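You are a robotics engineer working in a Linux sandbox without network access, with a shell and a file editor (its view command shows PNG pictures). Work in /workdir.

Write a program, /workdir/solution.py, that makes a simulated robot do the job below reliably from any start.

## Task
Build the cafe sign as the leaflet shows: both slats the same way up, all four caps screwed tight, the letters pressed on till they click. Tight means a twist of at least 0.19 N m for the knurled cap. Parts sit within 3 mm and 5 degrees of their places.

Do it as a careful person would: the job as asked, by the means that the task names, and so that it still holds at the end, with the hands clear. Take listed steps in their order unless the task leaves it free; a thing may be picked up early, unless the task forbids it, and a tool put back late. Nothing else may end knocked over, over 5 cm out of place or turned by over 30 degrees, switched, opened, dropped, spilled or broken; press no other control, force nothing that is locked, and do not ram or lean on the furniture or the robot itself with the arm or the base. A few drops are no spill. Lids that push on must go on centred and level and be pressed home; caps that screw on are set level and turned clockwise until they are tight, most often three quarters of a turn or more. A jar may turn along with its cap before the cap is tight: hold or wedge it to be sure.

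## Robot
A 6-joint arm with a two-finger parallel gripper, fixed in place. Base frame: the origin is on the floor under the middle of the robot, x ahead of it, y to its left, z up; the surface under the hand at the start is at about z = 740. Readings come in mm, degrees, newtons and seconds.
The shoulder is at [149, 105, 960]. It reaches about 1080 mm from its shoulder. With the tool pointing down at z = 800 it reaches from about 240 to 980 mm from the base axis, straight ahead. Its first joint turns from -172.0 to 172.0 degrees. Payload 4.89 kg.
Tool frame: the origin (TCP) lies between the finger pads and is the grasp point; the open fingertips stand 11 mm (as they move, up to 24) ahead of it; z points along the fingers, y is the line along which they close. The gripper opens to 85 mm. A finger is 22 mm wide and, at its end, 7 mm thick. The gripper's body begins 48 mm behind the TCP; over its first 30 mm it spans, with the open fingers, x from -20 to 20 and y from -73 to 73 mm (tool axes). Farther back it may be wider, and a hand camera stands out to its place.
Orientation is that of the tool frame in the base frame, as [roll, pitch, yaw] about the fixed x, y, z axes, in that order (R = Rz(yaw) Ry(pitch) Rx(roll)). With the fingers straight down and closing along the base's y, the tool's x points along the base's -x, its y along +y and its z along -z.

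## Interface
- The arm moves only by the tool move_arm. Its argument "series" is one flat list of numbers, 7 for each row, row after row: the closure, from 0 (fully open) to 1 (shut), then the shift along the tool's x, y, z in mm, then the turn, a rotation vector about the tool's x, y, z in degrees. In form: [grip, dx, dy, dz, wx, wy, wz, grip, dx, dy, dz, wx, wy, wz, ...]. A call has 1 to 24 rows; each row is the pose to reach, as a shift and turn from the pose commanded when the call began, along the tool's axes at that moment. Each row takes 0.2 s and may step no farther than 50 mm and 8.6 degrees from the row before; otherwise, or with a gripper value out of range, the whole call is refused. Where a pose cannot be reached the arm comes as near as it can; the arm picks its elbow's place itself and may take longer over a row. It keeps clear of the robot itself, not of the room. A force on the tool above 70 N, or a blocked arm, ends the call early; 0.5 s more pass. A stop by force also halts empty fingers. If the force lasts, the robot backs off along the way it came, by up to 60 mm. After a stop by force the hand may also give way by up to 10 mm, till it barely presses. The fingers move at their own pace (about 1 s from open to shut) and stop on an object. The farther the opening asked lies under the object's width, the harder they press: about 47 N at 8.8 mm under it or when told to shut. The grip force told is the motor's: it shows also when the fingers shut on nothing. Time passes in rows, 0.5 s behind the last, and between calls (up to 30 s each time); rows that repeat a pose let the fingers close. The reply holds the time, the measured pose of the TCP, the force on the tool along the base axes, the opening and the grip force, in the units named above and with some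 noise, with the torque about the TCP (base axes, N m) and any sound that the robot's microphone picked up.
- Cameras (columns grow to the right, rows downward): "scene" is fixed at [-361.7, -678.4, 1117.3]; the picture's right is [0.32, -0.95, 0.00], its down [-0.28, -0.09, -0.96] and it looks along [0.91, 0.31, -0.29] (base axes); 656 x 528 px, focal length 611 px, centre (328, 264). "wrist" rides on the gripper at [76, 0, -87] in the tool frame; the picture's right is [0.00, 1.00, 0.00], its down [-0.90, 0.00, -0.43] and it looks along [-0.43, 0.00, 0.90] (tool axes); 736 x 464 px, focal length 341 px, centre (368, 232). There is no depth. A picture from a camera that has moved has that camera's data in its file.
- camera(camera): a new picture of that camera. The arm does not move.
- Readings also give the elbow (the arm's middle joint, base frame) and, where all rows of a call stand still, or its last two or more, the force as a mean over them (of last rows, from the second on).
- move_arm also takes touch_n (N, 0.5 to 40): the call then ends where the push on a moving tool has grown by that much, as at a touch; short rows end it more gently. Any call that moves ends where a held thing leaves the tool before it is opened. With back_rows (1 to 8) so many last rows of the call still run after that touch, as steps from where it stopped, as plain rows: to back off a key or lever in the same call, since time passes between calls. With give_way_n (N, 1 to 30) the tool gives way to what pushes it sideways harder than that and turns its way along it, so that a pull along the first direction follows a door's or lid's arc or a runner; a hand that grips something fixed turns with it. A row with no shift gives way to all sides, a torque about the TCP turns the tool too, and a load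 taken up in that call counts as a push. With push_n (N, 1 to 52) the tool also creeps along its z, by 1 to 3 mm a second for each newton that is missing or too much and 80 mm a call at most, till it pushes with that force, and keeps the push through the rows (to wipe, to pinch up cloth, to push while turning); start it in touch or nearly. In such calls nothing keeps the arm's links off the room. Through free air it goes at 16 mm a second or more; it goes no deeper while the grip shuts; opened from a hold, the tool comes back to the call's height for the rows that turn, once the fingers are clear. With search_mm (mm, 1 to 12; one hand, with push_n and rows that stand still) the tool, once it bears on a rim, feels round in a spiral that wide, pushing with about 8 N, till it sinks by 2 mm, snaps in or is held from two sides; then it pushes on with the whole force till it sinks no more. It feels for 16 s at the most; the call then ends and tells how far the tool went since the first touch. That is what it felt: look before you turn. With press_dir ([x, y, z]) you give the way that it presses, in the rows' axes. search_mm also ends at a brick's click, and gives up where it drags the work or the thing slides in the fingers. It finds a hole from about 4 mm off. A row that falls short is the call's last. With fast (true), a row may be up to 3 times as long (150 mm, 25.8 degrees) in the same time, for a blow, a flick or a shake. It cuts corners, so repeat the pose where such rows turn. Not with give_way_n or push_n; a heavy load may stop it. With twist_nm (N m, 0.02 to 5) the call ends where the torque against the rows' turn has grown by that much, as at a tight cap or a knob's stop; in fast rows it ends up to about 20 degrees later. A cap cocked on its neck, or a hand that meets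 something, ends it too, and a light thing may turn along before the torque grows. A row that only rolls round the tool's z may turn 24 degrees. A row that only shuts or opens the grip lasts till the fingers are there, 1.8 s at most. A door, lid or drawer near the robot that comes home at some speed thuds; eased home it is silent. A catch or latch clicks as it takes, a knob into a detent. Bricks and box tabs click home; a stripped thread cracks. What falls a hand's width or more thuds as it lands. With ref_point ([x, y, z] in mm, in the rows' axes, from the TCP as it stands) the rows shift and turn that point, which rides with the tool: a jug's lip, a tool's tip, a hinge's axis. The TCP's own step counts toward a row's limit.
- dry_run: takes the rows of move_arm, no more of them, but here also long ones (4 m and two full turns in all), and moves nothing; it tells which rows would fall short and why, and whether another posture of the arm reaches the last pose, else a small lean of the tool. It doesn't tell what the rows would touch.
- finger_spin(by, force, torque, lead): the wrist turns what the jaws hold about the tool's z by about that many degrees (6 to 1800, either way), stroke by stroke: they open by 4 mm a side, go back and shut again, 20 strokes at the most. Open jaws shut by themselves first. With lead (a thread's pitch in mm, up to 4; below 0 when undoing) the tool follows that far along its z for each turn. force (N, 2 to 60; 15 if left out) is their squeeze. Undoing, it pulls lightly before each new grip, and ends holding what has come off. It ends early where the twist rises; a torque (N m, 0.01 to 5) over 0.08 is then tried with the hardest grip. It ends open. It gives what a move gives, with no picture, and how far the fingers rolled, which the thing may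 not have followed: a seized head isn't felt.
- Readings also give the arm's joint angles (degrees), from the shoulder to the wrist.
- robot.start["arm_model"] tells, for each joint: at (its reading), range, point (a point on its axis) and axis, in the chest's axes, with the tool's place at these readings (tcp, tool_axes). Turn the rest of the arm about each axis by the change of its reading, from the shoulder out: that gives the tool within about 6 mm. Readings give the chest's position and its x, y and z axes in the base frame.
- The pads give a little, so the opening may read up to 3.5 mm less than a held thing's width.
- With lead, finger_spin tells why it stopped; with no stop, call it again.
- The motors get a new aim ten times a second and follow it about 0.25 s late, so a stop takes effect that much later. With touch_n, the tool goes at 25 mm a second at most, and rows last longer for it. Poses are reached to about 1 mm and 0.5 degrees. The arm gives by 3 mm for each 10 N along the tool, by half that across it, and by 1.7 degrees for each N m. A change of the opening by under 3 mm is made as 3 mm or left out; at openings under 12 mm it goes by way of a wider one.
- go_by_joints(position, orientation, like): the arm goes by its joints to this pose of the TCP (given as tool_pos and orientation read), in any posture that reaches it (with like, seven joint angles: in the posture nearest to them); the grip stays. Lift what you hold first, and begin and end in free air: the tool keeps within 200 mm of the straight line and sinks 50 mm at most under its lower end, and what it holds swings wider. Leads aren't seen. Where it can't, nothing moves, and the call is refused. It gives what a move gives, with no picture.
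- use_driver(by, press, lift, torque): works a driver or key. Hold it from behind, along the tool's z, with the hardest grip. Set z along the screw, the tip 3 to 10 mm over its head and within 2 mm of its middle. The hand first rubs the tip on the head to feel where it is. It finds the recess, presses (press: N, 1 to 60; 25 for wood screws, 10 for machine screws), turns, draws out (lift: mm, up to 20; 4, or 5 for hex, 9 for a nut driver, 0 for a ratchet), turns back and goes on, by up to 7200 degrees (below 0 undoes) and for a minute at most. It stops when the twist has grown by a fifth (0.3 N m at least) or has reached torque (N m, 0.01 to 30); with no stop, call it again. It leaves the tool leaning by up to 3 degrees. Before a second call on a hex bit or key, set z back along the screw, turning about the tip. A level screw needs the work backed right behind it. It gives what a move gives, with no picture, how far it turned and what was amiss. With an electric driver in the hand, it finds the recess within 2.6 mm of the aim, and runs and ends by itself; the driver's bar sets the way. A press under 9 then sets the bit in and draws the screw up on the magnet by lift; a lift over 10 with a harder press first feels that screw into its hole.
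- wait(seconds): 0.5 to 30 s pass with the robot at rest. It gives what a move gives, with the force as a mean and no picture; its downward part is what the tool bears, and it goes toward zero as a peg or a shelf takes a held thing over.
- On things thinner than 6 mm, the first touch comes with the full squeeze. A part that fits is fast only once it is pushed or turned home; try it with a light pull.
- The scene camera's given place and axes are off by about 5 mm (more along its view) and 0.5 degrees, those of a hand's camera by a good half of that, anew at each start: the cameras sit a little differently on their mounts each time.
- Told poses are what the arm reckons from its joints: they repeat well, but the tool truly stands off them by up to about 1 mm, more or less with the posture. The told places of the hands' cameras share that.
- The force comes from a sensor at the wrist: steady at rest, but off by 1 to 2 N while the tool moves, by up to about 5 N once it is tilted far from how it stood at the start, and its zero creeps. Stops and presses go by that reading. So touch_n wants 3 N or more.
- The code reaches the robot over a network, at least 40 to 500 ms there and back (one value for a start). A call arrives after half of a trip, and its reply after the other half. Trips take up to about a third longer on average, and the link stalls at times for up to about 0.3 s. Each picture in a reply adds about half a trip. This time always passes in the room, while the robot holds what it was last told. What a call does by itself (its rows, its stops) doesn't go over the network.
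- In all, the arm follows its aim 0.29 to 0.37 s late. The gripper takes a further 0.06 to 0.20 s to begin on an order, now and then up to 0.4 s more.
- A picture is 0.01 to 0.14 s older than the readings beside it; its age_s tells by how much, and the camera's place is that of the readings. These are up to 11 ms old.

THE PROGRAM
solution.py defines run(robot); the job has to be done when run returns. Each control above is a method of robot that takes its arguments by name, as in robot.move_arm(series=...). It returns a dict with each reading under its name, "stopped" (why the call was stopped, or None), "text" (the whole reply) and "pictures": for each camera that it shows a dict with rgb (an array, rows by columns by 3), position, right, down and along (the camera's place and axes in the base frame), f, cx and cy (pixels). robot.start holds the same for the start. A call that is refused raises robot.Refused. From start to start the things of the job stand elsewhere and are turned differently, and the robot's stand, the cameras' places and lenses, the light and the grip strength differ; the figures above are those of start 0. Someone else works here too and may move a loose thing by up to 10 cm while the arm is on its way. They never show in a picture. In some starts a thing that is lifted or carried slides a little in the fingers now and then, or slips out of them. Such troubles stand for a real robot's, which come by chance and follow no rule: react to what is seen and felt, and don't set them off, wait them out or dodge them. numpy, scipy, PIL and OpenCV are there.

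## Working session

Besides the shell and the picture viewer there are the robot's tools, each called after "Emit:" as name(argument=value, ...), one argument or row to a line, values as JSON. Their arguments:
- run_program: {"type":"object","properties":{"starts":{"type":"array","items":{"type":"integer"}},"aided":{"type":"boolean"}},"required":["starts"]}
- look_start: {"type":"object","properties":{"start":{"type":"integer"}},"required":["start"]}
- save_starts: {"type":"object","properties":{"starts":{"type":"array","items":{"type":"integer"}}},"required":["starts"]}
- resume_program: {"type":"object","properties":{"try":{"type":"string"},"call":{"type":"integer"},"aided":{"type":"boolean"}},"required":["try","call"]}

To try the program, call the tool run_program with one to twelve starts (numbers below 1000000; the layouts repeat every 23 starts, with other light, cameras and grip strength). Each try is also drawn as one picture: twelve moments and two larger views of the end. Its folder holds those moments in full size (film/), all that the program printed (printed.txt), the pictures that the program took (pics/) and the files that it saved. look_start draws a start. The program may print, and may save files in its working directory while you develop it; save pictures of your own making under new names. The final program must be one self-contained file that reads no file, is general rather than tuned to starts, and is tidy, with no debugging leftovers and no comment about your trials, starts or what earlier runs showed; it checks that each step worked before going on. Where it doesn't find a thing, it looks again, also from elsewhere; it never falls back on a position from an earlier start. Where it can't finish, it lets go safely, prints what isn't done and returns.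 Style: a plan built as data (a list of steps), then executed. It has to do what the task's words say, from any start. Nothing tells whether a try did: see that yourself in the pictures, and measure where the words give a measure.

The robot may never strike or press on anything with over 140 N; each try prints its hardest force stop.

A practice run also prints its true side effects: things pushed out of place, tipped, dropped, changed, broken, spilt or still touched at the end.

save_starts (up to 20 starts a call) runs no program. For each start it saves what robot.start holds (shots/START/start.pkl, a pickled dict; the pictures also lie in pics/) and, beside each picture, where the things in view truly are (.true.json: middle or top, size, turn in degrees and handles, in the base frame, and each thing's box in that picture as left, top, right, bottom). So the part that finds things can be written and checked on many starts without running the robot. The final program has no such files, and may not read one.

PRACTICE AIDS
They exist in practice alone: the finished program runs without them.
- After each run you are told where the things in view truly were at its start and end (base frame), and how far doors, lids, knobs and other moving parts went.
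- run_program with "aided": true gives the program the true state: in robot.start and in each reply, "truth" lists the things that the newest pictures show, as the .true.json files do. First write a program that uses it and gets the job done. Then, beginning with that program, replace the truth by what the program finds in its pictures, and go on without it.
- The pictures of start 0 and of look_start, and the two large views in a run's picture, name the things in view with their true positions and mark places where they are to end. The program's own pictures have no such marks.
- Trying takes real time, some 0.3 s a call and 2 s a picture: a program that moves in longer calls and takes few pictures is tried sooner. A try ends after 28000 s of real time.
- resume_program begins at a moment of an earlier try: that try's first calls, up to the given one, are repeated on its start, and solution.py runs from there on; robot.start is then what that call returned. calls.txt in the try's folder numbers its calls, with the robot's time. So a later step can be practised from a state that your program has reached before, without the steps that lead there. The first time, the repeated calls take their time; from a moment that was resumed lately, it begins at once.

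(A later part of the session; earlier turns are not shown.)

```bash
    corners = {f"{row} {side}": (x, y) for row, y in (("upper", STUD_Y), ("lower", -STUD_Y))
               for side, x in (("left", -STUD_X), ("right", STUD_X))}
    plan = [Step("find the board and the parts", Builder.survey),
            Step("calibrate the wrist camera", Builder.calibrate_camera),
            Step("choose the top of the sign", Builder.face_board),
            Step("have all studs within reach", Builder.draw_board_near)]
    for corner, (x, y) in corners.items():
        plan.append(Step(f"put a spacer on the {corner} stud", Builder.mount, (Seat(SPACER, x, y, 18, 34),)))
    plan += [Step("lay the white slat on the upper studs", Builder.mount, (WHITE_SEAT,)),
             Step("lay the teal slat on the lower studs", Builder.mount, (TEAL_SEAT,))]
    for corner, (x, y) in corners.items():
        seat = Seat(CAP, x, y, 43, 9, 3.4)
        plan += [Step(f"set a cap on the {corner} stud", Builder.mount, (seat,)),
                 Step(f"screw the {corner} cap tight", Builder.tighten, (seat,))]
    for name, x in LETTER_X.items():
        seat = Seat(LETTERS[name], x, STUD_Y, 43, 6, 1.2)
        plan += [Step(f"set the letter {name} on its pins", Builder.mount, (seat,)),
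                 Step(f"press the letter {name} till it clicks", Builder.press_home, (seat,))]
    return plan + [Step("check the finished sign", Builder.inspect)]


def attempt(builder, action, *arguments):
    """Runs an action and tells whether it worked."""
    try:
        action(builder, *arguments)
        return True
    except (Setback, builder.robot.Refused) as trouble:
        print(f"Setback: {trouble}")
        return False


def carry_out(builder, step, tries=5):
    for _ in range(tries):
        log('STEP', step.goal)  #DBG
        if attempt(builder, step.action, *step.arguments):
            return True
        any(attempt(builder, Builder.recover) for _ in range(3))
    return False


def run(robot):
    robot = Spy(robot)  #DBG
    builder, plan = Builder(robot), make_plan()
    while plan and carry_out(builder, plan[0]):
        plan.pop(0)
    attempt(builder, Builder.withdraw)
    print("Not done: " + "; ".join(step.goal for step in plan) if plan else "The sign is built.")
E
cat > dev/dbg.py <<'E'


def overlay(view,items,zoom=3,crop=None,covers=(),im=None):
    if im is None: im=cv2.resize(np.clip(view.rgb[:,:,::-1]+(1-view.free[...,None])*[25,0,0],0,255).astype('u1'),None,fx=zoom,fy=zoom,interpolation=cv2.INTER_CUBIC)
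    allp=[]
    for shape,pose in items:
        for e in view.visible(shape,pose,covers):
            px=view.project(apply(pose,e.points)); q,n,f=view.match(e,pose,1.5); ok=f&(norm(q-px,axis=1)<1)
            for p,o in zip(px,ok): cv2.circle(im,tuple(int(v) for v in (p+.5)*zoom),1,(0,255,0) if o else (255,0,255),-1)
            allp.append(px)
    if crop and allp:
        c=np.vstack(allp); c=(c.min(0)+c.max(0))/2*zoom
        im=cv2.getRectSubPix(im,(crop,crop),(float(int(c[0]))+.5,float(int(c[1]))+.5))
    elif crop: im=cv2.resize(im,(crop,crop))
    return im
def tile(L,n):
    L=list(L); L+=[L[0]*0]*(-len(L)%n)
    return np.vstack([np.hstack(L[i:i+n]) for i in range(0,len(L),n)])
import pickle,builtins
np.set_printoptions(suppress=True,precision=2,linewidth=250)
STATE=dict(call=0,t=0,pic=0,view=None,im=None,truth=None,live=False)
def fmt(x):
    if isinstance(x,(float,np.floating)): return f'{x:.2f}'
    if isinstance(x,(list,tuple,np.ndarray)): return '['+' '.join(fmt(v) for v in x)+']'
    return str(x)
def log(*a):
    line=f"{STATE['call']} {STATE['t']:.0f}s p{STATE['pic']} "+' '.join(fmt(x) for x in a)
    if STATE['live']: open('log.txt','a').write(line+'\n')
    else: builtins.print(line)
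def keep(picture,bench):
    STATE['pic']+=1; p=dict(picture); p['png']=cv2.imencode('.jpg',p.pop('rgb'),[1,98,cv2.IMWRITE_JPEG_SAMPLING_FACTOR,cv2.IMWRITE_JPEG_SAMPLING_FACTOR_444])[1]
    pickle.dump(dict(pic=p,tool=bench.arm.pose,width=bench.arm.width,camera=bench.camera,gain=bench.gain,board=bench.board,truth=STATE['truth'],held=bench.held and (bench.held.shape.name,bench.held.pose),things=[(t.shape.name,t.pose) for t in (bench.obstacles() if bench.board is not None else [])]),open('views.pkl','ab'))
def draw(view,things,tag,covers=()):
    if STATE['live']: pickle.dump((STATE['pic'],tag,[(t.shape.name,t.pose) for t in things],[(t.shape.name,t.pose) for t in covers]),open('draws.pkl','ab'))
class Spy:
    def __init__(s,r):
        global print
        s.r=r; STATE['live']=True
        def print(m): log('!!',m); builtins.print(f"[{STATE['call']}]",m[:90])
    def __getattr__(s,n):
        v=getattr(s.r,n)
        if n in('start','Refused'): return v
        def call(**k):
            STATE['call']+=1; r=v(**k); STATE['t']=r.get('time_s',STATE['t']); STATE['truth']=r.get('truth'); return r
        return call
E
cat > build.sh <<'E'
#!/bin/bash
# build.sh [final]
cd /workdir
if [ "$1" = final ]; then cat src/a_core.py src/a_see.py src/b_arm.py src/c_bench.py src/d_build.py | grep -v '#DBG' > solution.py
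else cat src/a_core.py src/a_see.py src/b_arm.py src/c_bench.py src/d_build.py dev/dbg.py $1 > solution.py; fi
cat src/a_core.py src/a_see.py src/b_arm.py src/c_bench.py src/d_build.py dev/dbg.py > dev/full.py
python3 -c "exec(open('solution.py').read()); make_plan()" && wc -l solution.py
E
chmod +x build.sh; ./build.sh
cat > dev/show.py <<'E'
"""show.py cols scale run:pic[:crop] ..."""
exec(open('dev/full.py').read())
import sys,glob
SH={s.name:s for s in [v for v in globals().values() if isinstance(v,Prism)]+list(LETTERS.values())}
def loadall(f):
    out=[]
    try:
        h=open(f,'rb')
        while True: out.append(pickle.load(h))
    except (EOFError,FileNotFoundError): return out
def rundir(r): return sorted(glob.glob(f'runs/*{r}' if '_' in r else f'runs/*_start{r}'))[-1]
_c={}
def getview(r,n):
    if r not in _c: _c[r]=loadall(rundir(r)+'/views.pkl')
    v=_c[r][n-1]; v['pic']['rgb']=cv2.imdecode(v['pic']['png'],1); w=View(v['pic'],v['camera'],v['gain'],v['tool'],v['width']); w.d=v; del v['pic']['rgb']; return w
if sys.argv[0].endswith('show.py'):
    L=[]; sc=float(sys.argv[2])
    for a in sys.argv[3:]:
        r,n,*c=a.split(':'); v=getview(r,int(n)); im=overlay(v,[],2); P=None
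        for p,tag,T,C in loadall(rundir(r)+'/draws.pkl'):
            if p==int(n):
                im=overlay(v,[(SH[k],q) for k,q in T if k in SH],2,None,[Thing(SH[k],q) for k,q in C],im)
                if T and tag!='board': P=v.project(apply(T[0][1],[0,0,8]))*2
        if c: im=cv2.getRectSubPix(im,(int(c[0]),)*2,tuple(float(x) for x in ((2*int(c[1]),2*int(c[2])) if len(c)>1 else P if P is not None else (736,500))))
        im=cv2.resize(im,None,fx=sc,fy=sc,interpolation=cv2.INTER_AREA); cv2.putText(im,a,(3,14),0,.5,(0,255,255),1); L.append(im)
    cv2.imwrite('dev/a.jpg',tile(L,int(sys.argv[1])))
E
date
```

```text
1370 solution.py
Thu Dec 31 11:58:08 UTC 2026
```

Emit:
run_program(
  starts=[1,11],
)

```text
start 1: the program ran to its end; ended at 920 s after 555 calls; force stops 0; side effects: none; picture: runs/015_start1/film.png
truly, at the start (base frame, mm): sign backboard middle [309.0, 597.0, 766.0], turned -128.0 degrees; sign spacer middle [791.0, 340.0, 750.0], turned 160.0 degrees; sign spacer middle [553.0, 343.0, 750.0], turned 95.0 degrees; sign spacer middle [697.0, 267.0, 750.0], turned -15.0 degrees; sign spacer middle [611.0, 549.0, 750.0], turned -72.0 degrees; teal arrow slat middle [158.0, 870.0, 758.0], turned 43.0 degrees; white letter slat middle [237.0, 814.0, 761.0], turned 42.0 degrees; knurled cap middle [464.0, 434.0, 748.0], turned 79.0 degrees; knurled cap middle [409.0, 304.0, 748.0], turned 129.0 degrees; knurled cap middle [455.0, 373.0, 748.0], turned -28.0 degrees; knurled cap middle [551.0, 414.0, 748.0], turned -49.0 degrees; raised f letter middle [771.0, 579.0, 747.0], turned -120.0 degrees; raised e letter middle [732.0, 385.0, 747.0], turned -58.0 degrees; raised c letter middle [794.0, 410.0, 747.0],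 turned -45.0 degrees; raised a letter middle [639.0, 463.0, 747.0], turned 147.0 degrees
truly, at the end (base frame, mm): sign backboard middle [309.0, 591.0, 766.0], turned -128.0 degrees; sign spacer middle [380.0, 696.0, 768.0], turned 172.0 degrees; sign spacer middle [194.0, 509.0, 768.0], turned 123.0 degrees; sign spacer middle [258.0, 460.0, 768.0], turned 28.0 degrees; sign spacer middle [360.0, 722.0, 768.0], turned 153.0 degrees; teal arrow slat middle [158.0, 870.0, 758.0], turned 43.0 degrees; white letter slat middle [237.0, 814.0, 761.0], turned 42.0 degrees; knurled cap middle [464.0, 434.0, 748.0], turned 79.0 degrees; knurled cap middle [409.0, 304.0, 748.0], turned 129.0 degrees; knurled cap middle [455.0, 373.0, 748.0], turned -28.0 degrees; knurled cap middle [551.0, 414.0, 748.0], turned -49.0 degrees; raised f letter middle [771.0, 579.0, 747.0], turned -120.0 degrees; raised e letter middle [732.0, 385.0, 747.0], turned -58.0 degrees; raised c letter middle [794.0, 410.0, 747.0], turned -45.0 degrees; raised a letter middle [639.0, 463.0, 747.0], turned 147.0 degrees
[101] Setback: the arm was stopped on its way (stopped in row 19: the held thing left the tool; 
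[231] Setback: the spacer does not go down on to its seat
[354] Setback: the spacer does not go down on to its seat
[446] Setback: no spacer was found where the hand can take it
[473] Setback: no spacer was found where the hand can take it
[500] Setback: no spacer was found where the hand can take it
[524] Setback: no spacer was found where the hand can take it
[551] Setback: no spacer was found where the hand can take it
[555] Not done: put a spacer on the lower right stud; lay the white slat on the upper studs; lay

start 11: the program ran to its end; ended at 693 s after 381 calls; force stops 0; side effects: none; picture: runs/015_start11/film.png
truly, at the start (base frame, mm): sign backboard middle [672.0, 672.0, 766.0], turned -37.0 degrees; sign spacer middle [951.0, 300.0, 750.0], turned -48.0 degrees; sign spacer middle [814.0, 275.0, 750.0], turned 0.0 degrees; sign spacer middle [474.0, 529.0, 750.0], turned 25.0 degrees; sign spacer middle [691.0, 327.0, 750.0], turned -137.0 degrees; teal arrow slat middle [380.0, 884.0, 758.0], turned 45.0 degrees; white letter slat middle [419.0, 812.0, 761.0], turned 47.0 degrees; knurled cap middle [521.0, 614.0, 748.0], turned -114.0 degrees; knurled cap middle [763.0, 379.0, 748.0], turned -1.0 degrees; knurled cap middle [874.0, 398.0, 748.0], turned -123.0 degrees; knurled cap middle [853.0, 504.0, 748.0], turned 105.0 degrees; raised f letter middle [679.0, 258.0, 747.0], turned -27.0 degrees; raised e letter middle [763.0, 212.0, 747.0], turned -122.0 degrees; raised c letter middle [618.0, 411.0, 747.0], turned -99.0 degrees; raised a letter middle [897.0, 170.0, 747.0], turned 71.0 degrees
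truly, at the end (base frame, mm): sign backboard middle [634.0, 625.0, 766.0], turned -43.0 degrees; sign spacer middle [706.0, 503.0, 768.0], turned -11.0 degrees; sign spacer middle [760.0, 561.0, 768.0], turned -66.0 degrees; teal arrow slat middle [607.0, 595.0, 780.0], turned -43.0 degrees; white letter slat middle [662.0, 653.0, 783.0], turned -43.0 degrees; knurled cap middle [512.0, 605.0, 748.0], turned -119.0 degrees; knurled cap middle [763.0, 379.0, 748.0], turned -1.0 degrees; knurled cap middle [874.0, 398.0, 748.0], turned -123.0 degrees; knurled cap middle [853.0, 504.0, 748.0], turned 105.0 degrees; raised f letter middle [679.0, 258.0, 747.0], turned -27.0 degrees; raised e letter middle [763.0, 212.0, 747.0], turned -122.0 degrees; raised c letter middle [618.0, 411.0, 747.0], turned -99.0 degrees; raised a letter middle [897.0, 170.0, 747.0], turned 71.0 degrees
[278] Setback: the board is not where it was
[302] Setback: no teal slat was found where the hand can take it
[326] Setback: no teal slat was found where the hand can take it
[353] Setback: no teal slat was found where the hand can take it
[377] Setback: no teal slat was found where the hand can take it
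[381] Not done: lay the teal slat on the lower studs; set a cap on the upper left stud; screw th
```

```bash
cd /workdir; ls; wc -l src/*.py; cat src/a_core.py src/a_see.py
```

```text
build.sh
dev
pics
runs
shots
solution.py
src
start0
  400 src/a_core.py
  174 src/a_see.py
  123 src/b_arm.py
  190 src/c_bench.py
  438 src/d_build.py
 1325 total
"""Builds the cafe sign: spacers on the studs, both slats, the caps, then the letters.

Lengths are in mm and angles in degrees. Poses are 4 x 4 matrices in the base axes, with
heights counted from the table top. A part's origin is the middle of its underside.
"""
from dataclasses import dataclass
from itertools import combinations
from typing import Callable, Optional

import cv2
import numpy as np
from scipy.ndimage import gaussian_filter1d
from scipy.optimize import least_squares
from scipy.spatial import Delaunay
from scipy.spatial.transform import Rotation

TABLE_HEIGHT = 740.0


class Setback(Exception):
    """An action did not have the effect that it should have had."""


# ---------------------------------------------------------------- geometry

def shift(x=0.0, y=0.0, z=0.0):
    pose = np.eye(4)
    pose[:3, 3] = x, y, z
    return pose


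def turn(x=0.0, y=0.0, z=0.0):
    pose = np.eye(4)
    pose[:3, :3] = cv2.Rodrigues(np.radians([x, y, z]))[0]
    return pose


def flat(x, y, z, yaw):
    return shift(x, y, z) @ turn(z=yaw)


def motion(twist):
    return shift(*twist[:3]) @ turn(*twist[3:])


def twist_of(pose):
    return np.r_[pose[:3, 3], Rotation.from_matrix(pose[:3, :3]).as_rotvec(degrees=True)]


def apply(pose, points):
    return np.asarray(points, float) @ pose[:3, :3].T + pose[:3, 3]


def yaw_of(pose):
    return np.degrees(np.arctan2(pose[1, 0], pose[0, 0]))


def tilt_of(pose):
    return np.degrees(np.arccos(np.clip(pose[2, 2], -1, 1)))


def wrap(angle):
    return (angle + 180) % 360 - 180


def unit(vectors):
    return vectors / (norm(vectors, axis=-1, keepdims=True) + 1e-12)


def swing(source, target):
    """The shortest turn, as a rotation vector, that takes one direction to another."""
    axis = np.cross(source, target)
    return unit(axis) * np.degrees(np.arctan2(norm(axis), np.dot(source, target)))


def grid(*axes):
    return np.stack(np.meshgrid(*axes, indexing="ij"), -1).reshape(-1, len(axes)).astype(float)


def spread(span, step):
    count = int(span / step)
    return np.arange(-count, count + 1) * step


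def summit(before, at, after):
    """Where the top of a peak lies, in samples from the middle one of three."""
    return np.clip((before - after) / np.minimum(before - 2 * at + after, -1e-6), -1, 1) / 2


inv, norm = np.linalg.inv, np.linalg.norm
UP = np.array([0.0, 0.0, 1.0])
HAND_DOWN = turn(y=180)


# ---------------------------------------------------------------- shapes

def rectangle(left, right, bottom, top):
    return [(left, bottom), (right, bottom), (right, top), (left, top)]


def circle(radius, x=0.0, count=32):
    angles = np.arange(count) * 2 * np.pi / count
    return np.c_[x + radius * np.cos(angles), radius * np.sin(angles)]


def trace(loop, step):
    """Points and directions along a closed polygon."""
    loop = np.asarray(loop, float)
    points, tangents = [], []
    for a, b in zip(loop, np.roll(loop, -1, 0)):
        count = max(1, round(norm(b - a) / step))
        points.append(a + np.outer((np.arange(count) + 0.5) / count, b - a))
        tangents.append(np.tile(unit(b - a), (count, 1)))
    return np.vstack(points), np.vstack(tangents)


def at_height(points, z):
    return np.c_[points, np.full(len(points), float(z))]


@dataclass
class Edges:
    """Edge samples. The colour mix `tone` falls going outward, or dips on a drawn line."""
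    points: np.ndarray
    tangents: np.ndarray
    outward: np.ndarray
    tone: Optional[tuple]
    line: bool = False

    @classmethod
    def along(cls, loops, z, tone, step=2.5, line=False):
        points, tangents = (np.vstack(v) for v in zip(*(trace(loop, step) for loop in loops)))
        tangents = at_height(tangents, 0)
        return cls(at_height(points, z), tangents, np.cross(tangents, UP), tone, line)

    def only(self, keep):
        return Edges(self.points[keep], self.tangents[keep], self.outward[keep], self.tone, self.line)


class Prism:
    """An upright solid: a counter-clockwise outline, clockwise holes and marks on its top."""

    def __init__(self, name, loops, height, tone, step, marks=()):
        self.loops = [np.asarray(loop, float) for loop in loops]
        self.name, self.height, self.tone, self.step, self.marks = name, height, tone, step, marks
        self.half = abs(self.loops[0]).max(0)
        self.radius = norm(self.loops[0], axis=1).max()
        self.round = self.radius < self.half.min() + 0.1
        self.small = self.radius < 30
        self.rim = Edges.along(self.loops, 0, tone, step)
        self.corners = np.vstack([at_height(self.loops[0], z) for z in (0, height)])
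        self.footprint = np.zeros((self.half * 8 + 9).astype(int)[::-1], np.uint8)
        cv2.fillPoly(self.footprint, [self.cell(loop) for loop in self.loops], 1)
        self.footprint = cv2.erode(self.footprint, np.ones((3, 3)))

    def cell(self, points):
        return np.round((np.clip(points, -self.half - 1, self.half + 1) + self.half + 1) * 4).astype(np.int32)

    def holds(self, points):
        """Which points lie over or under the solid."""
        cells = self.cell(points[..., :2])
        return self.footprint[cells[..., 1], cells[..., 0]] > 0

    def distance(self, points):
        """How far the points are from the box or cylinder round the solid; below zero inside."""
        over = abs(points - UP * self.height / 2) - np.r_[self.half, self.height / 2]
        if self.round:
            over = np.stack([norm(points[..., :2], axis=-1) - self.radius, over[..., 2]], -1)
        return norm(np.maximum(over, 0), axis=-1) + np.minimum(over.max(-1), 0)

    def blocks(self, points, eye, behind=False):
        """Which sight lines cross the solid on their way to the points (or anywhere at all)."""
        rays = points - eye
        rays[abs(rays) < 1e-6] = 1e-6
        low, high = (np.r_[-self.half, 0.2] - eye) / rays, (np.r_[self.half, self.height - 0.2] - eye) / rays
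        enter, leave = np.minimum(low, high).max(1), np.maximum(low, high).min(1)
        leave = leave if behind else np.minimum(leave, 1)
        hit = (enter < leave) & (leave > 0)
        if hit.any():
            hit[hit] = self.holds(eye + np.linspace(enter[hit], leave[hit], 14)[..., None] * rays[hit]).any(0)
        return hit

    def outline(self, eye):
        """The edges that stand against the background for an eye at this place."""
        rim = self.rim
        facing = ((eye - rim.points) * rim.outward).sum(1) > 0
        top, bottom = facing != (eye[2] > self.height), facing != (eye[2] < 0)
        points = [rim.points[top] + UP * self.height, rim.points[bottom]]
        tangents = [rim.tangents[top], rim.tangents[bottom]]
        outward = [rim.outward[top] + UP, rim.outward[bottom] - UP]
        levels = np.arange(self.step / 2, self.height, self.step)
        for loop in self.loops:
            normals = unit(np.roll(loop, -1, 0) - loop)[:, ::-1] * [1, -1]
            front = ((eye[:2] - loop) * normals).sum(1) > 0
            for i in np.flatnonzero(front != np.roll(front, 1)):
                points.append(np.r_[loop[i], 0] + np.outer(levels, UP))
                tangents.append(np.tile(UP, (len(levels), 1)))
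                outward.append(np.tile(np.r_[normals[i] + normals[i - 1], 0], (len(levels), 1)))
        points, tangents, outward = np.vstack(points), np.vstack(tangents), np.vstack(outward)
        across = unit(np.cross(tangents, points - eye))
        across *= np.sign((across * outward).sum(1))[:, None]
        free = ~self.blocks(points + 0.8 * across, eye, behind=True)
        return Edges(points, tangents, across, self.tone).only(free)

    def edges(self, eye):
        return [*([self.outline(eye)] if self.tone else ()), *(self.marks if eye[2] > self.height else ())]


ORANGE, BROWN, GREEN = (1, -1.1, 0), (1.6, -2, 0), (-1, 0.8, 0)
DARK, PALE, INK, METAL = (-0.7, -0.3, 0), (0, 0, 1), (0.6, 0.3, 0.1), (-1, 0, 1.1)

LETTER_LOOPS = {
    "C": [[(-16, -15), (-11, -20), (16, -20), (16, -11), (-6, -11), (-6, 11), (16, 11), (16, 20),
           (-11, 20), (-16, 15)]],
    "A": [[(-16, -20), (-6, -20), (-6, -10), (6, -10), (6, -20), (16, -20), (16, 14), (10, 20),
           (-10, 20), (-16, 14)], rectangle(-6, 6, -2, 11)[::-1]],
    "F": [[(-16, -20), (-6, -20), (-6, -5), (10, -5), (10, 3.5), (-6, 3.5), (-6, 11), (16, 11),
           (16, 20), (-16, 20)]],
    "E": [[(-16, -20), (16, -20), (16, -11), (-6, -11), (-6, -4), (11, -4), (11, 4), (-6, 4),
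           (-6, 11), (16, 11), (16, 20), (-16, 20)]],
}
LETTER_X = {"C": -75, "A": -25, "F": 25, "E": 75}
ARROW_LOOPS = [
    [(25, -6.25), (75, -6.25), (75, -18), (108.5, 0), (75, 18), (75, 6.25), (25, 6.25)],
    [(-104.5, -11.7), (-99.5, -11.7), (-99.5, -1.5), (-89.5, -1.5), (-89.5, -11.7), (-84.5, -11.7),
     (-84.5, 11.7), (-89.5, 11.7), (-89.5, 2.5), (-99.5, 2.5), (-99.5, 11.7), (-104.5, 11.7)],
    *([(x, -11.7), (x + 17.4, -11.7), (x + 17.4, -7.8), (x + 5, -7.8), (x + 5, 11.7), (x, 11.7)]
      for x in (-55.9, -35.3)),
]
STUD_X, STUD_Y = 135.0, 40.0
SLAT_LOOP = rectangle(-155, 155, -26, 26)
SLAT_HOLES = [circle(3.5, x, 16)[::-1] for x in (-STUD_X, STUD_X)]

BOARD = Prism("board", [rectangle(-174.6, 174.6, -84.6, 84.6)], 18, BROWN, 4)
STUD = Prism("stud", [circle(3)], 34, METAL, 1.5)
SPACER = Prism("spacer", [circle(9.42)], 20, DARK, 2, [Edges.along([circle(3.4, count=16)], 20, DARK)])
CAP = Prism("cap", [circle(12.5)], 16, None, 2, [Edges.along([circle(10.72, count=48)], 16, None)])
LETTERS = {name: Prism(f"letter {name}", loops, 15, ORANGE, 2) for name, loops in LETTER_LOOPS.items()}
WHITE_SLAT = Prism("white slat", [SLAT_LOOP], 5, PALE, 4, [
    Edges.along(SLAT_HOLES, 5, INK),
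    Edges.along([np.add(LETTER_LOOPS[name][0], (x, 0)) for name, x in LETTER_X.items()], 5, INK, line=True)])
TEAL_SLAT = Prism("teal slat", [SLAT_LOOP], 5, GREEN, 4, [Edges.along(ARROW_LOOPS, 5, INK)])
LEAFLET = Prism("leaflet", [rectangle(-215, 215, -150, 150)], 120, PALE, 20)
LEAFLET_FROM_FOOT = turn(x=63) @ shift(0, 150, -120)
RACK = Prism("rack", [rectangle(-125, 125, -48, 48)], 16, BROWN, 20)


@dataclass(eq=False)
class Thing:
    """A shape at a pose. `support` is how well a picture bore it out, `blur` that picture's mm per pixel."""
    shape: Prism
    pose: np.ndarray
    support: float = 1.0
    blur: float = 0.0

    @property
    def place(self):
        return self.pose[:3, 3]

    def distance(self, points):
        return self.shape.distance(apply(inv(self.pose), points))


# ---------------------------------------------------------------- the hand's shape

def tip_reach(width):
    """How far the fingertips stand ahead of the TCP at this opening."""
    return np.interp(width, [0, 17, 25, 38, 51, 68, 85], [24.2, 24.4, 23.9, 22.7, 20.8, 16.8, 11])


def finger_boxes(width):
    """Pads, pad holders and links as (low corner, high corner) in the tool frame."""
    tip, inner = tip_reach(width), width / 2
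    boxes = [((-11, inner, tip - 38), (11, inner + 7, tip)),
             ((-9, inner + 3, tip - 50), (9, inner + 13, tip - 17)),
             ((-18, inner + 2, -60), (18, 60 + 0.15 * width, tip - 42))]
    return [np.multiply(box, (1, side, 1)) for box in boxes for side in (1, -1)]


def hand_points(width):
    """Points all over the fingers, the gripper's body and the camera, in the tool frame."""
    boxes = [*finger_boxes(width), ((-38, -60, -150), (38, 60, -60)), ((40, -30, -125), (105, 30, -75))]
    return np.vstack([grid(*np.linspace(low, high, 4).T) for low, high in boxes])


# ---------------------------------------------------------------- pictures

class View:
    """A picture with its camera's pose and the part of it that the fingers leave free."""

    def __init__(self, picture, mount=np.eye(4), gain=1.0, tool=None, width=85.0):
        self.rgb = (picture["rgb"] * gain).astype(np.float32)
        self.focal, self.centre = picture["f"], np.array([picture["cx"], picture["cy"]]) - 0.5
        self.told = shift(*(np.subtract(picture["position"], UP * TABLE_HEIGHT) if tool is None else tool[:3, 3]))
        self.told[:3, :3] = np.c_[picture["right"], picture["down"], picture["along"]]
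        self.pose, self.tool = self.told @ mount, tool
        self.free = np.zeros(self.rgb.shape[:2], np.float32)
        self.free[4:-4, 4:-4] = 1
        if tool is not None:
            for box in finger_boxes(width + 2):
                self.blank(self.free, apply(tool, grid(*box.T)))

    @property
    def eye(self):
        return self.pose[:3, 3]

    def project(self, points):
        local = apply(inv(self.pose), points)
        return local[..., :2] / np.maximum(local[..., 2:], 1) * self.focal + self.centre

    def on_level(self, pixels, z):
        rays = at_height((np.atleast_2d(pixels) - self.centre) / self.focal, 1) @ self.pose[:3, :3].T
        return self.eye + rays * ((z - self.eye[2]) / np.minimum(rays[:, 2:], -1e-3))

    def shows(self, points):
        return sample(self.free, self.project(points)) > 0.99

    def blank(self, mask, corners):
        cv2.fillConvexPoly(mask, cv2.convexHull(np.round(self.project(corners)).astype(np.int32)), 0)

    def colours(self, points, covers=()):
        """The colours at a lattice of points, and which of the points are in plain sight."""
        free, pixels = self.free.copy(), self.project(points)
        for cover in covers:
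            self.blank(free, apply(cover.pose, cover.shape.corners))
        return sample(self.rgb, pixels), sample(free, pixels) > 0.99

    def normals(self, points, tangents, outward):
        """Where edge samples lie in the picture, and which way is out there."""
        pixels = self.project(points)
        normals = unit(self.project(points + 0.1 * tangents) - pixels)[:, ::-1] * [1, -1]
        side = ((self.project(points + 0.1 * outward) - pixels) * normals).sum(1)
        return pixels, normals * np.where(side < 0, -1, 1)[:, None]

    def visible(self, shape, pose, covers=()):
        """The shape's edge samples that neither the fingers nor other things hide."""
        for edges in shape.edges(apply(inv(pose), self.eye)):
            keep = self.shows(apply(pose, edges.points))
            for cover in covers:
                beside = apply(inv(cover.pose) @ pose, edges.points + 0.5 * edges.outward + 0.3 * UP)
                keep &= ~cover.shape.blocks(beside, apply(inv(cover.pose), self.eye))
            if keep.any():
                yield edges.only(keep)

    def match(self, edges, pose, reach):
        """The nearest strong edge across each sample: its pixel, its normal, whether there is one."""
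        axes = pose[:3, :3].T
        pixels, normals = self.normals(apply(pose, edges.points), edges.tangents @ axes, edges.outward @ axes)
        steps = spread(reach + 3, 0.25)
        lines = pixels[:, None] + steps[:, None] * normals[:, None]
        sideways = (normals[:, ::-1] * [1, -1])[:, None]
        colours = np.mean([sample(self.rgb, lines + k * sideways) for k in (-1.5, -0.5, 0.5, 1.5)], 0)
        if edges.line:
            strength = 16 * gaussian_filter1d(colours @ edges.tone, 3, axis=1, order=2)
        elif edges.tone is None:
            strength = 4 * abs(gaussian_filter1d(colours, 3, axis=1, order=1)).max(2)
        else:
            strength = -4 * gaussian_filter1d(colours @ edges.tone, 3, axis=1, order=1)
        left, middle, right = strength[:, :-2], strength[:, 1:-1], strength[:, 2:]
        nearness = np.exp(-0.8 * (steps[1:-1] / reach) ** 2) * (abs(steps[1:-1]) <= reach)
        merit = middle * nearness * (middle >= left) * (middle > right)
        innermost = merit > np.maximum(2, 0.3 * merit.max(1, keepdims=True))
        rows, peak = np.arange(len(pixels)), (merit if edges.tone else innermost).argmax(1)
        offset = steps[peak + 1] + 0.25 * summit(left[rows, peak], middle[rows, peak], right[rows, peak])
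        return pixels + offset[:, None] * normals, normals, merit[rows, peak] > 2


def sample(image, pixels):
    rows = np.clip(pixels, -9, 9999).astype(np.float32).reshape(-1, pixels.shape[-2], 2)
    values = cv2.remap(image, rows, None, cv2.INTER_LINEAR, borderMode=cv2.BORDER_REPLICATE)
    return values.reshape(pixels.shape[:-1] + image.shape[2:])


SLIDING = (5, 5, 0, 0, 0, 5)


def fit(view, shape, pose, slack=SLIDING, covers=(), reaches=(4, 2.5, 1.5)):
    """Settles a shape on the picture's edges; `slack` is how far it may move along its six axes."""
    slack, start, amount = np.multiply(slack, [1, 1, 1, 1, 1, not shape.round]), pose, np.zeros(6)
    blur = norm(pose[:3, 3] - view.eye) ** 2 / abs(view.eye[2] - pose[2, 3]) / view.focal
    for reach in reaches:
        matches = [(edges.points, *view.match(edges, pose, reach)) for edges in view.visible(shape, pose, covers)]
        if sum(found.sum() for *_, found in matches) < 10:
            return Thing(shape, pose, 0.0, blur)
        points, pixels, normals, found = (np.concatenate(v) for v in zip(*matches))

        def misses(value):
            return ((view.project(apply(start @ motion(value * slack), points)) - pixels) * normals).sum(1)

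        for _ in range(4):
            miss = misses(amount)
            slope = np.stack([misses(amount + 1e-3 * axis) - miss for axis in np.eye(6)], 1) * 1e3
            weighted = slope.T * found / (1 + (miss / (0.3 * reach)) ** 2)
            amount -= np.linalg.solve(weighted @ slope + np.eye(6), weighted @ miss + amount)
        pose = start @ motion(amount * slack)
    return Thing(shape, pose, float(np.mean(found & (abs(misses(amount)) < 1))), blur)


def best(things):
    return max(things, key=lambda thing: thing.support)


# ---------------------------------------------------------------- finding things

TABLE_COLOUR = np.array([150.0, 130.0, 97.0])
WIDE = (7, 4, 2.5, 1.5)


def hues(rgb):
    """Redness, blueness and brightness; the table top has none of them."""
    red, green, blue = np.moveaxis(np.log(rgb / TABLE_COLOUR + 0.1).astype(np.float32), -1, 0)
    return red - green, blue - red, green


def lattice(centre, half, step):
    axis = spread(half, step)
    return (at_height(grid(axis, axis), 0) + centre).reshape(len(axis), len(axis), 3)


def disc(radius, step):
    return (norm(lattice(0, radius, step), axis=2) <= radius).astype(np.uint8)


def average(image, kernel):
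    return cv2.filter2D(image.astype(np.float32), -1, kernel / kernel.sum())


COLOURED = {
    BOARD: lambda red, blue, light: (red > 0.06) & (blue < -0.08) & (light > -0.9),
    TEAL_SLAT: lambda red, blue, light: red < -0.3,
    WHITE_SLAT: lambda red, blue, light: (blue > 0.17) & (red > -0.3) & (light > 0),
    LEAFLET: lambda red, blue, light: (blue > 0.12) & (light > -0.3),
}


def wood_share(views, place):
    """How much of what the views show round this place has the colour of wood."""
    looks = [view.colours(lattice(place, 100, 10)) for view in views]
    return sum((seen & (hues(rgb)[1] < 0.1)).sum() for rgb, seen in looks) / (1 + sum(seen.sum() for _, seen in looks))


def spot_large(views, shape, centre, half, level=0.0, covers=()):
    """Roughly where a patch of the shape's size and colour lies, or None. Of the leaflet, its foot."""
    points = lattice(np.r_[centre[:2], 0 if shape is LEAFLET else level + shape.height], half, 4)
    votes, counts = 0, 0
    for view in views:
        rgb, seen = view.colours(points, covers)
        seen &= norm(points - view.eye, axis=2) < 2.2 * view.eye[2]
        votes, counts = votes + seen * (2.0 * COLOURED[shape](*hues(rgb)) - 1), counts + seen
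    votes = (votes / np.maximum(counts, 1)).astype(np.float32)
    found = []
    for yaw in np.degrees(np.arctan2(-centre[0], centre[1])) + spread(70 if shape is LEAFLET else 90, 2):
        x, y, _ = np.moveaxis(apply(turn(z=-yaw), lattice(0, shape.radius + 20, 4)), 2, 0)
        if shape is LEAFLET:
            over = np.where(y < 40, np.maximum(abs(x) - 210, -y), np.inf)
        else:
            over = np.maximum(abs(x) - shape.half[0], abs(y) - shape.half[1])
        inside, border = over < 0, ((over > 0) & (over < 14)) * np.where(abs(x) > shape.half[0] - 5, 3, 1)
        score = cv2.filter2D(votes, -1, inside / inside.sum() - border / border.sum(), borderType=cv2.BORDER_CONSTANT)
        found.append((score.max(), *points.reshape(-1, 3)[score.argmax(), :2], yaw))
    score, x, y, yaw = max(found)
    log('spot', shape.name, score)  #DBG
    return flat(x, y, level, yaw) if score > 1 else None


def fit_large(views, shape, pose, covers=()):
    """Fits the board, or a slat whichever way round it lies, in the view that shows it best."""
    view = max(views, key=lambda v: v.shows(apply(pose, shape.rim.points)).mean() - norm(v.eye - pose[:3, 3]) / 2000)
    rough = fit(view, shape, pose, covers=covers, reaches=(10, 6))
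    return best(fit(view, shape, rough.pose @ turn(z=yaw), covers=covers) for yaw in ((0, 180) if shape.marks else (0,)))


def read_letter(view, place):
    """Tells which letter lies about there, and how: its top, its walls and the ground differ in colour."""
    points, shifts = lattice(0, 36, 1.5).reshape(-1, 3), lattice(0, 9, 1.5).reshape(-1, 3)
    points = points[norm(points, axis=1) < 36]
    top = place + 15 * UP
    rgb, seen = view.colours(top + shifts[:, None] + points)
    red, _, light = hues(rgb)
    features = np.stack([np.clip(red, 0.1, 0.35) * 4, light], 1) * seen[:, None]
    features -= features.mean(2, keepdims=True)
    drop = (view.eye - top) * [1, 1, 0] * 15 / (view.eye - place)[2]
    layers = points + np.linspace(0.5, -0.5, 4)[:, None, None] * drop
    guesses, regions = [], []
    for yaw in range(0, 360, 6):
        local = apply(turn(z=-yaw), layers)
        for shape in LETTERS.values():
            solid = shape.holds(local)
            guesses.append((shape, yaw))
            regions += [solid[0], solid.any(0) & ~solid[0], ~solid.any(0)]
    regions = np.array(regions, np.float32)
    sums = (features.reshape(-1, len(points)) @ regions.T).reshape(len(shifts), 2, -1)
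    explained = (sums ** 2 / (regions.sum(1) + 1)).reshape(len(shifts), 2, -1, 3).sum((1, 3))
    where, which = np.unravel_index(explained.argmax(), explained.shape)
    shape, yaw = guesses[which]
    return fit(view, shape, flat(*place + shifts[where] - drop / 2, yaw))


def find_small(view, covers=(), level=0.0):
    """The spacers, caps and letters that stand on this level."""
    middle = view.on_level(view.centre * [1, 0.6], level + 15)[0]
    points = lattice(middle, 1.3 * view.eye[2], 2)
    rgb, seen = view.colours(points, covers)
    red, blue, light = (hue * seen for hue in hues(rgb))
    ring = disc(40, 2) - np.pad(disc(30, 2), 5)
    wooden = average(seen & (blue < 0.1) & (light > -0.9), ring) > 0.45 * average(seen, ring)
    things = []
    for shape, hue, radius, least in ((None, red, 20, 0.13), (SPACER, blue - light, 8, 0.55), (CAP, blue.clip(0), 10, 0.22)):
        ground = cv2.morphologyEx(cv2.blur(hue, (3, 3)), cv2.MORPH_OPEN, disc(30, 2))
        blobs = average(hue - ground, disc(radius, 2))
        peaks = (blobs >= cv2.dilate(blobs, disc(radius + 8, 2))) & (blobs > least) & wooden & seen
        for i, j in np.argwhere(peaks):
            pixel = view.project(points[i, j])
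            places = [view.on_level(pixel, level + z)[0] - z * UP for z in (15, 10, 5)]
            thing = best(fit(view, shape, shift(*p), reaches=WIDE) for p in places) if shape else read_letter(view, places[0])
            if (thing.support > (0.65 if shape else 0.45) and thing.blur < 2.2
                    and all(other.distance(thing.place) > 5 for other in things)
                    and view.shows(apply(thing.pose, thing.shape.corners)).mean() > 0.85):
                things.append(thing)
    return things


# ---------------------------------------------------------------- the wrist camera's true seat

def match_grain(views, spot, covers, reach):
    """Specks of the table top that two views show: those views, both pixels, and how sharp the match is."""
    step, patch = 0.8, 12
    points, maps = lattice(spot, 200, step), []
    for view in views:
        rgb, seen = view.colours(points, covers)
        light = hues(rgb)[2]
        grain = cv2.GaussianBlur(light, (0, 0), 1.3) - cv2.GaussianBlur(light, (0, 0), 5)
        maps.append((grain, cv2.erode(seen.astype(np.uint8), np.ones((2 * (patch + reach) + 9,) * 2), borderValue=0)))
    for (a, (grain, seen)), (b, (other, also)) in combinations(enumerate(maps), 2):
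        specks = cv2.goodFeaturesToTrack(grain, 60, 0.001, 14, mask=seen & also, blockSize=9)
        for j, i in () if specks is None else specks[:, 0].astype(int):
            score = cv2.matchTemplate(*(image[i - r:i + r + 1, j - r:j + r + 1] for image, r in
                                        ((other, patch + reach), (grain, patch))), cv2.TM_CCOEFF_NORMED)
            u, v = np.unravel_index(score.argmax(), score.shape)
            if score[u, v] < 0.85 or min(u, v) == 0 or max(u, v) == 2 * reach:
                continue
            slope = np.array(np.gradient(score[u - 1:u + 2, v - 1:v + 2], edge_order=2))
            bend, axes = np.linalg.eigh(-np.array(np.gradient(slope, axis=(1, 2)))[..., 1, 1])
            if bend[0] > 0.004:
                moved = np.r_[[u - reach, v - reach] + axes @ (slope[:, 1, 1] @ axes / bend), 0] * step
                yield ((a, b), (views[a].project(points[i, j]), views[b].project(points[i, j] + moved)),
                       axes * np.sqrt(bend / (1.02 - score[u, v])))


def calibrate(views, mount, spot, covers):
    """The camera's mount and the table's level that make all views agree about the table top."""
    told, answer = np.array([view.told for view in views]), np.zeros(7)
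    for reach in (16, 4):
        specks = list(match_grain(views, spot + answer[6] * UP, covers, reach))
        if len(specks) < 40:
            raise Setback("the table top shows too little grain to calibrate the camera on")
        pairs, pixels, weights = map(np.array, zip(*specks))
        rays = np.dstack([(pixels - views[0].centre) / views[0].focal, np.ones(pairs.shape)])

        def misses(values):
            cameras = (told @ mount @ motion(values[:6]))[pairs]
            eyes, ways = cameras[..., :3, 3], np.einsum("nvij,nvj->nvi", cameras[..., :3, :3], rays)
            hits = eyes + ways * (values[6] - eyes[..., 2:]) / ways[..., 2:]
            apart = 200 * (hits[:, 0, :2] - hits[:, 1, :2]) / (eyes - hits)[..., 2:].mean(1)
            return np.einsum("ni,nij->nj", apart, weights).ravel()

        for scale in (2.0, 0.25):
            answer = least_squares(misses, answer, loss="cauchy", f_scale=scale).x
        for view in views:
            view.pose = view.told @ mount @ motion(answer[:6])
        log('cal', len(specks), answer, np.median(abs(misses(answer))))  #DBG
    if np.median(abs(misses(answer))) > 0.5:
        raise Setback("the views of the table top do not agree")
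    return mount @ motion(answer[:6]), answer[6]
```

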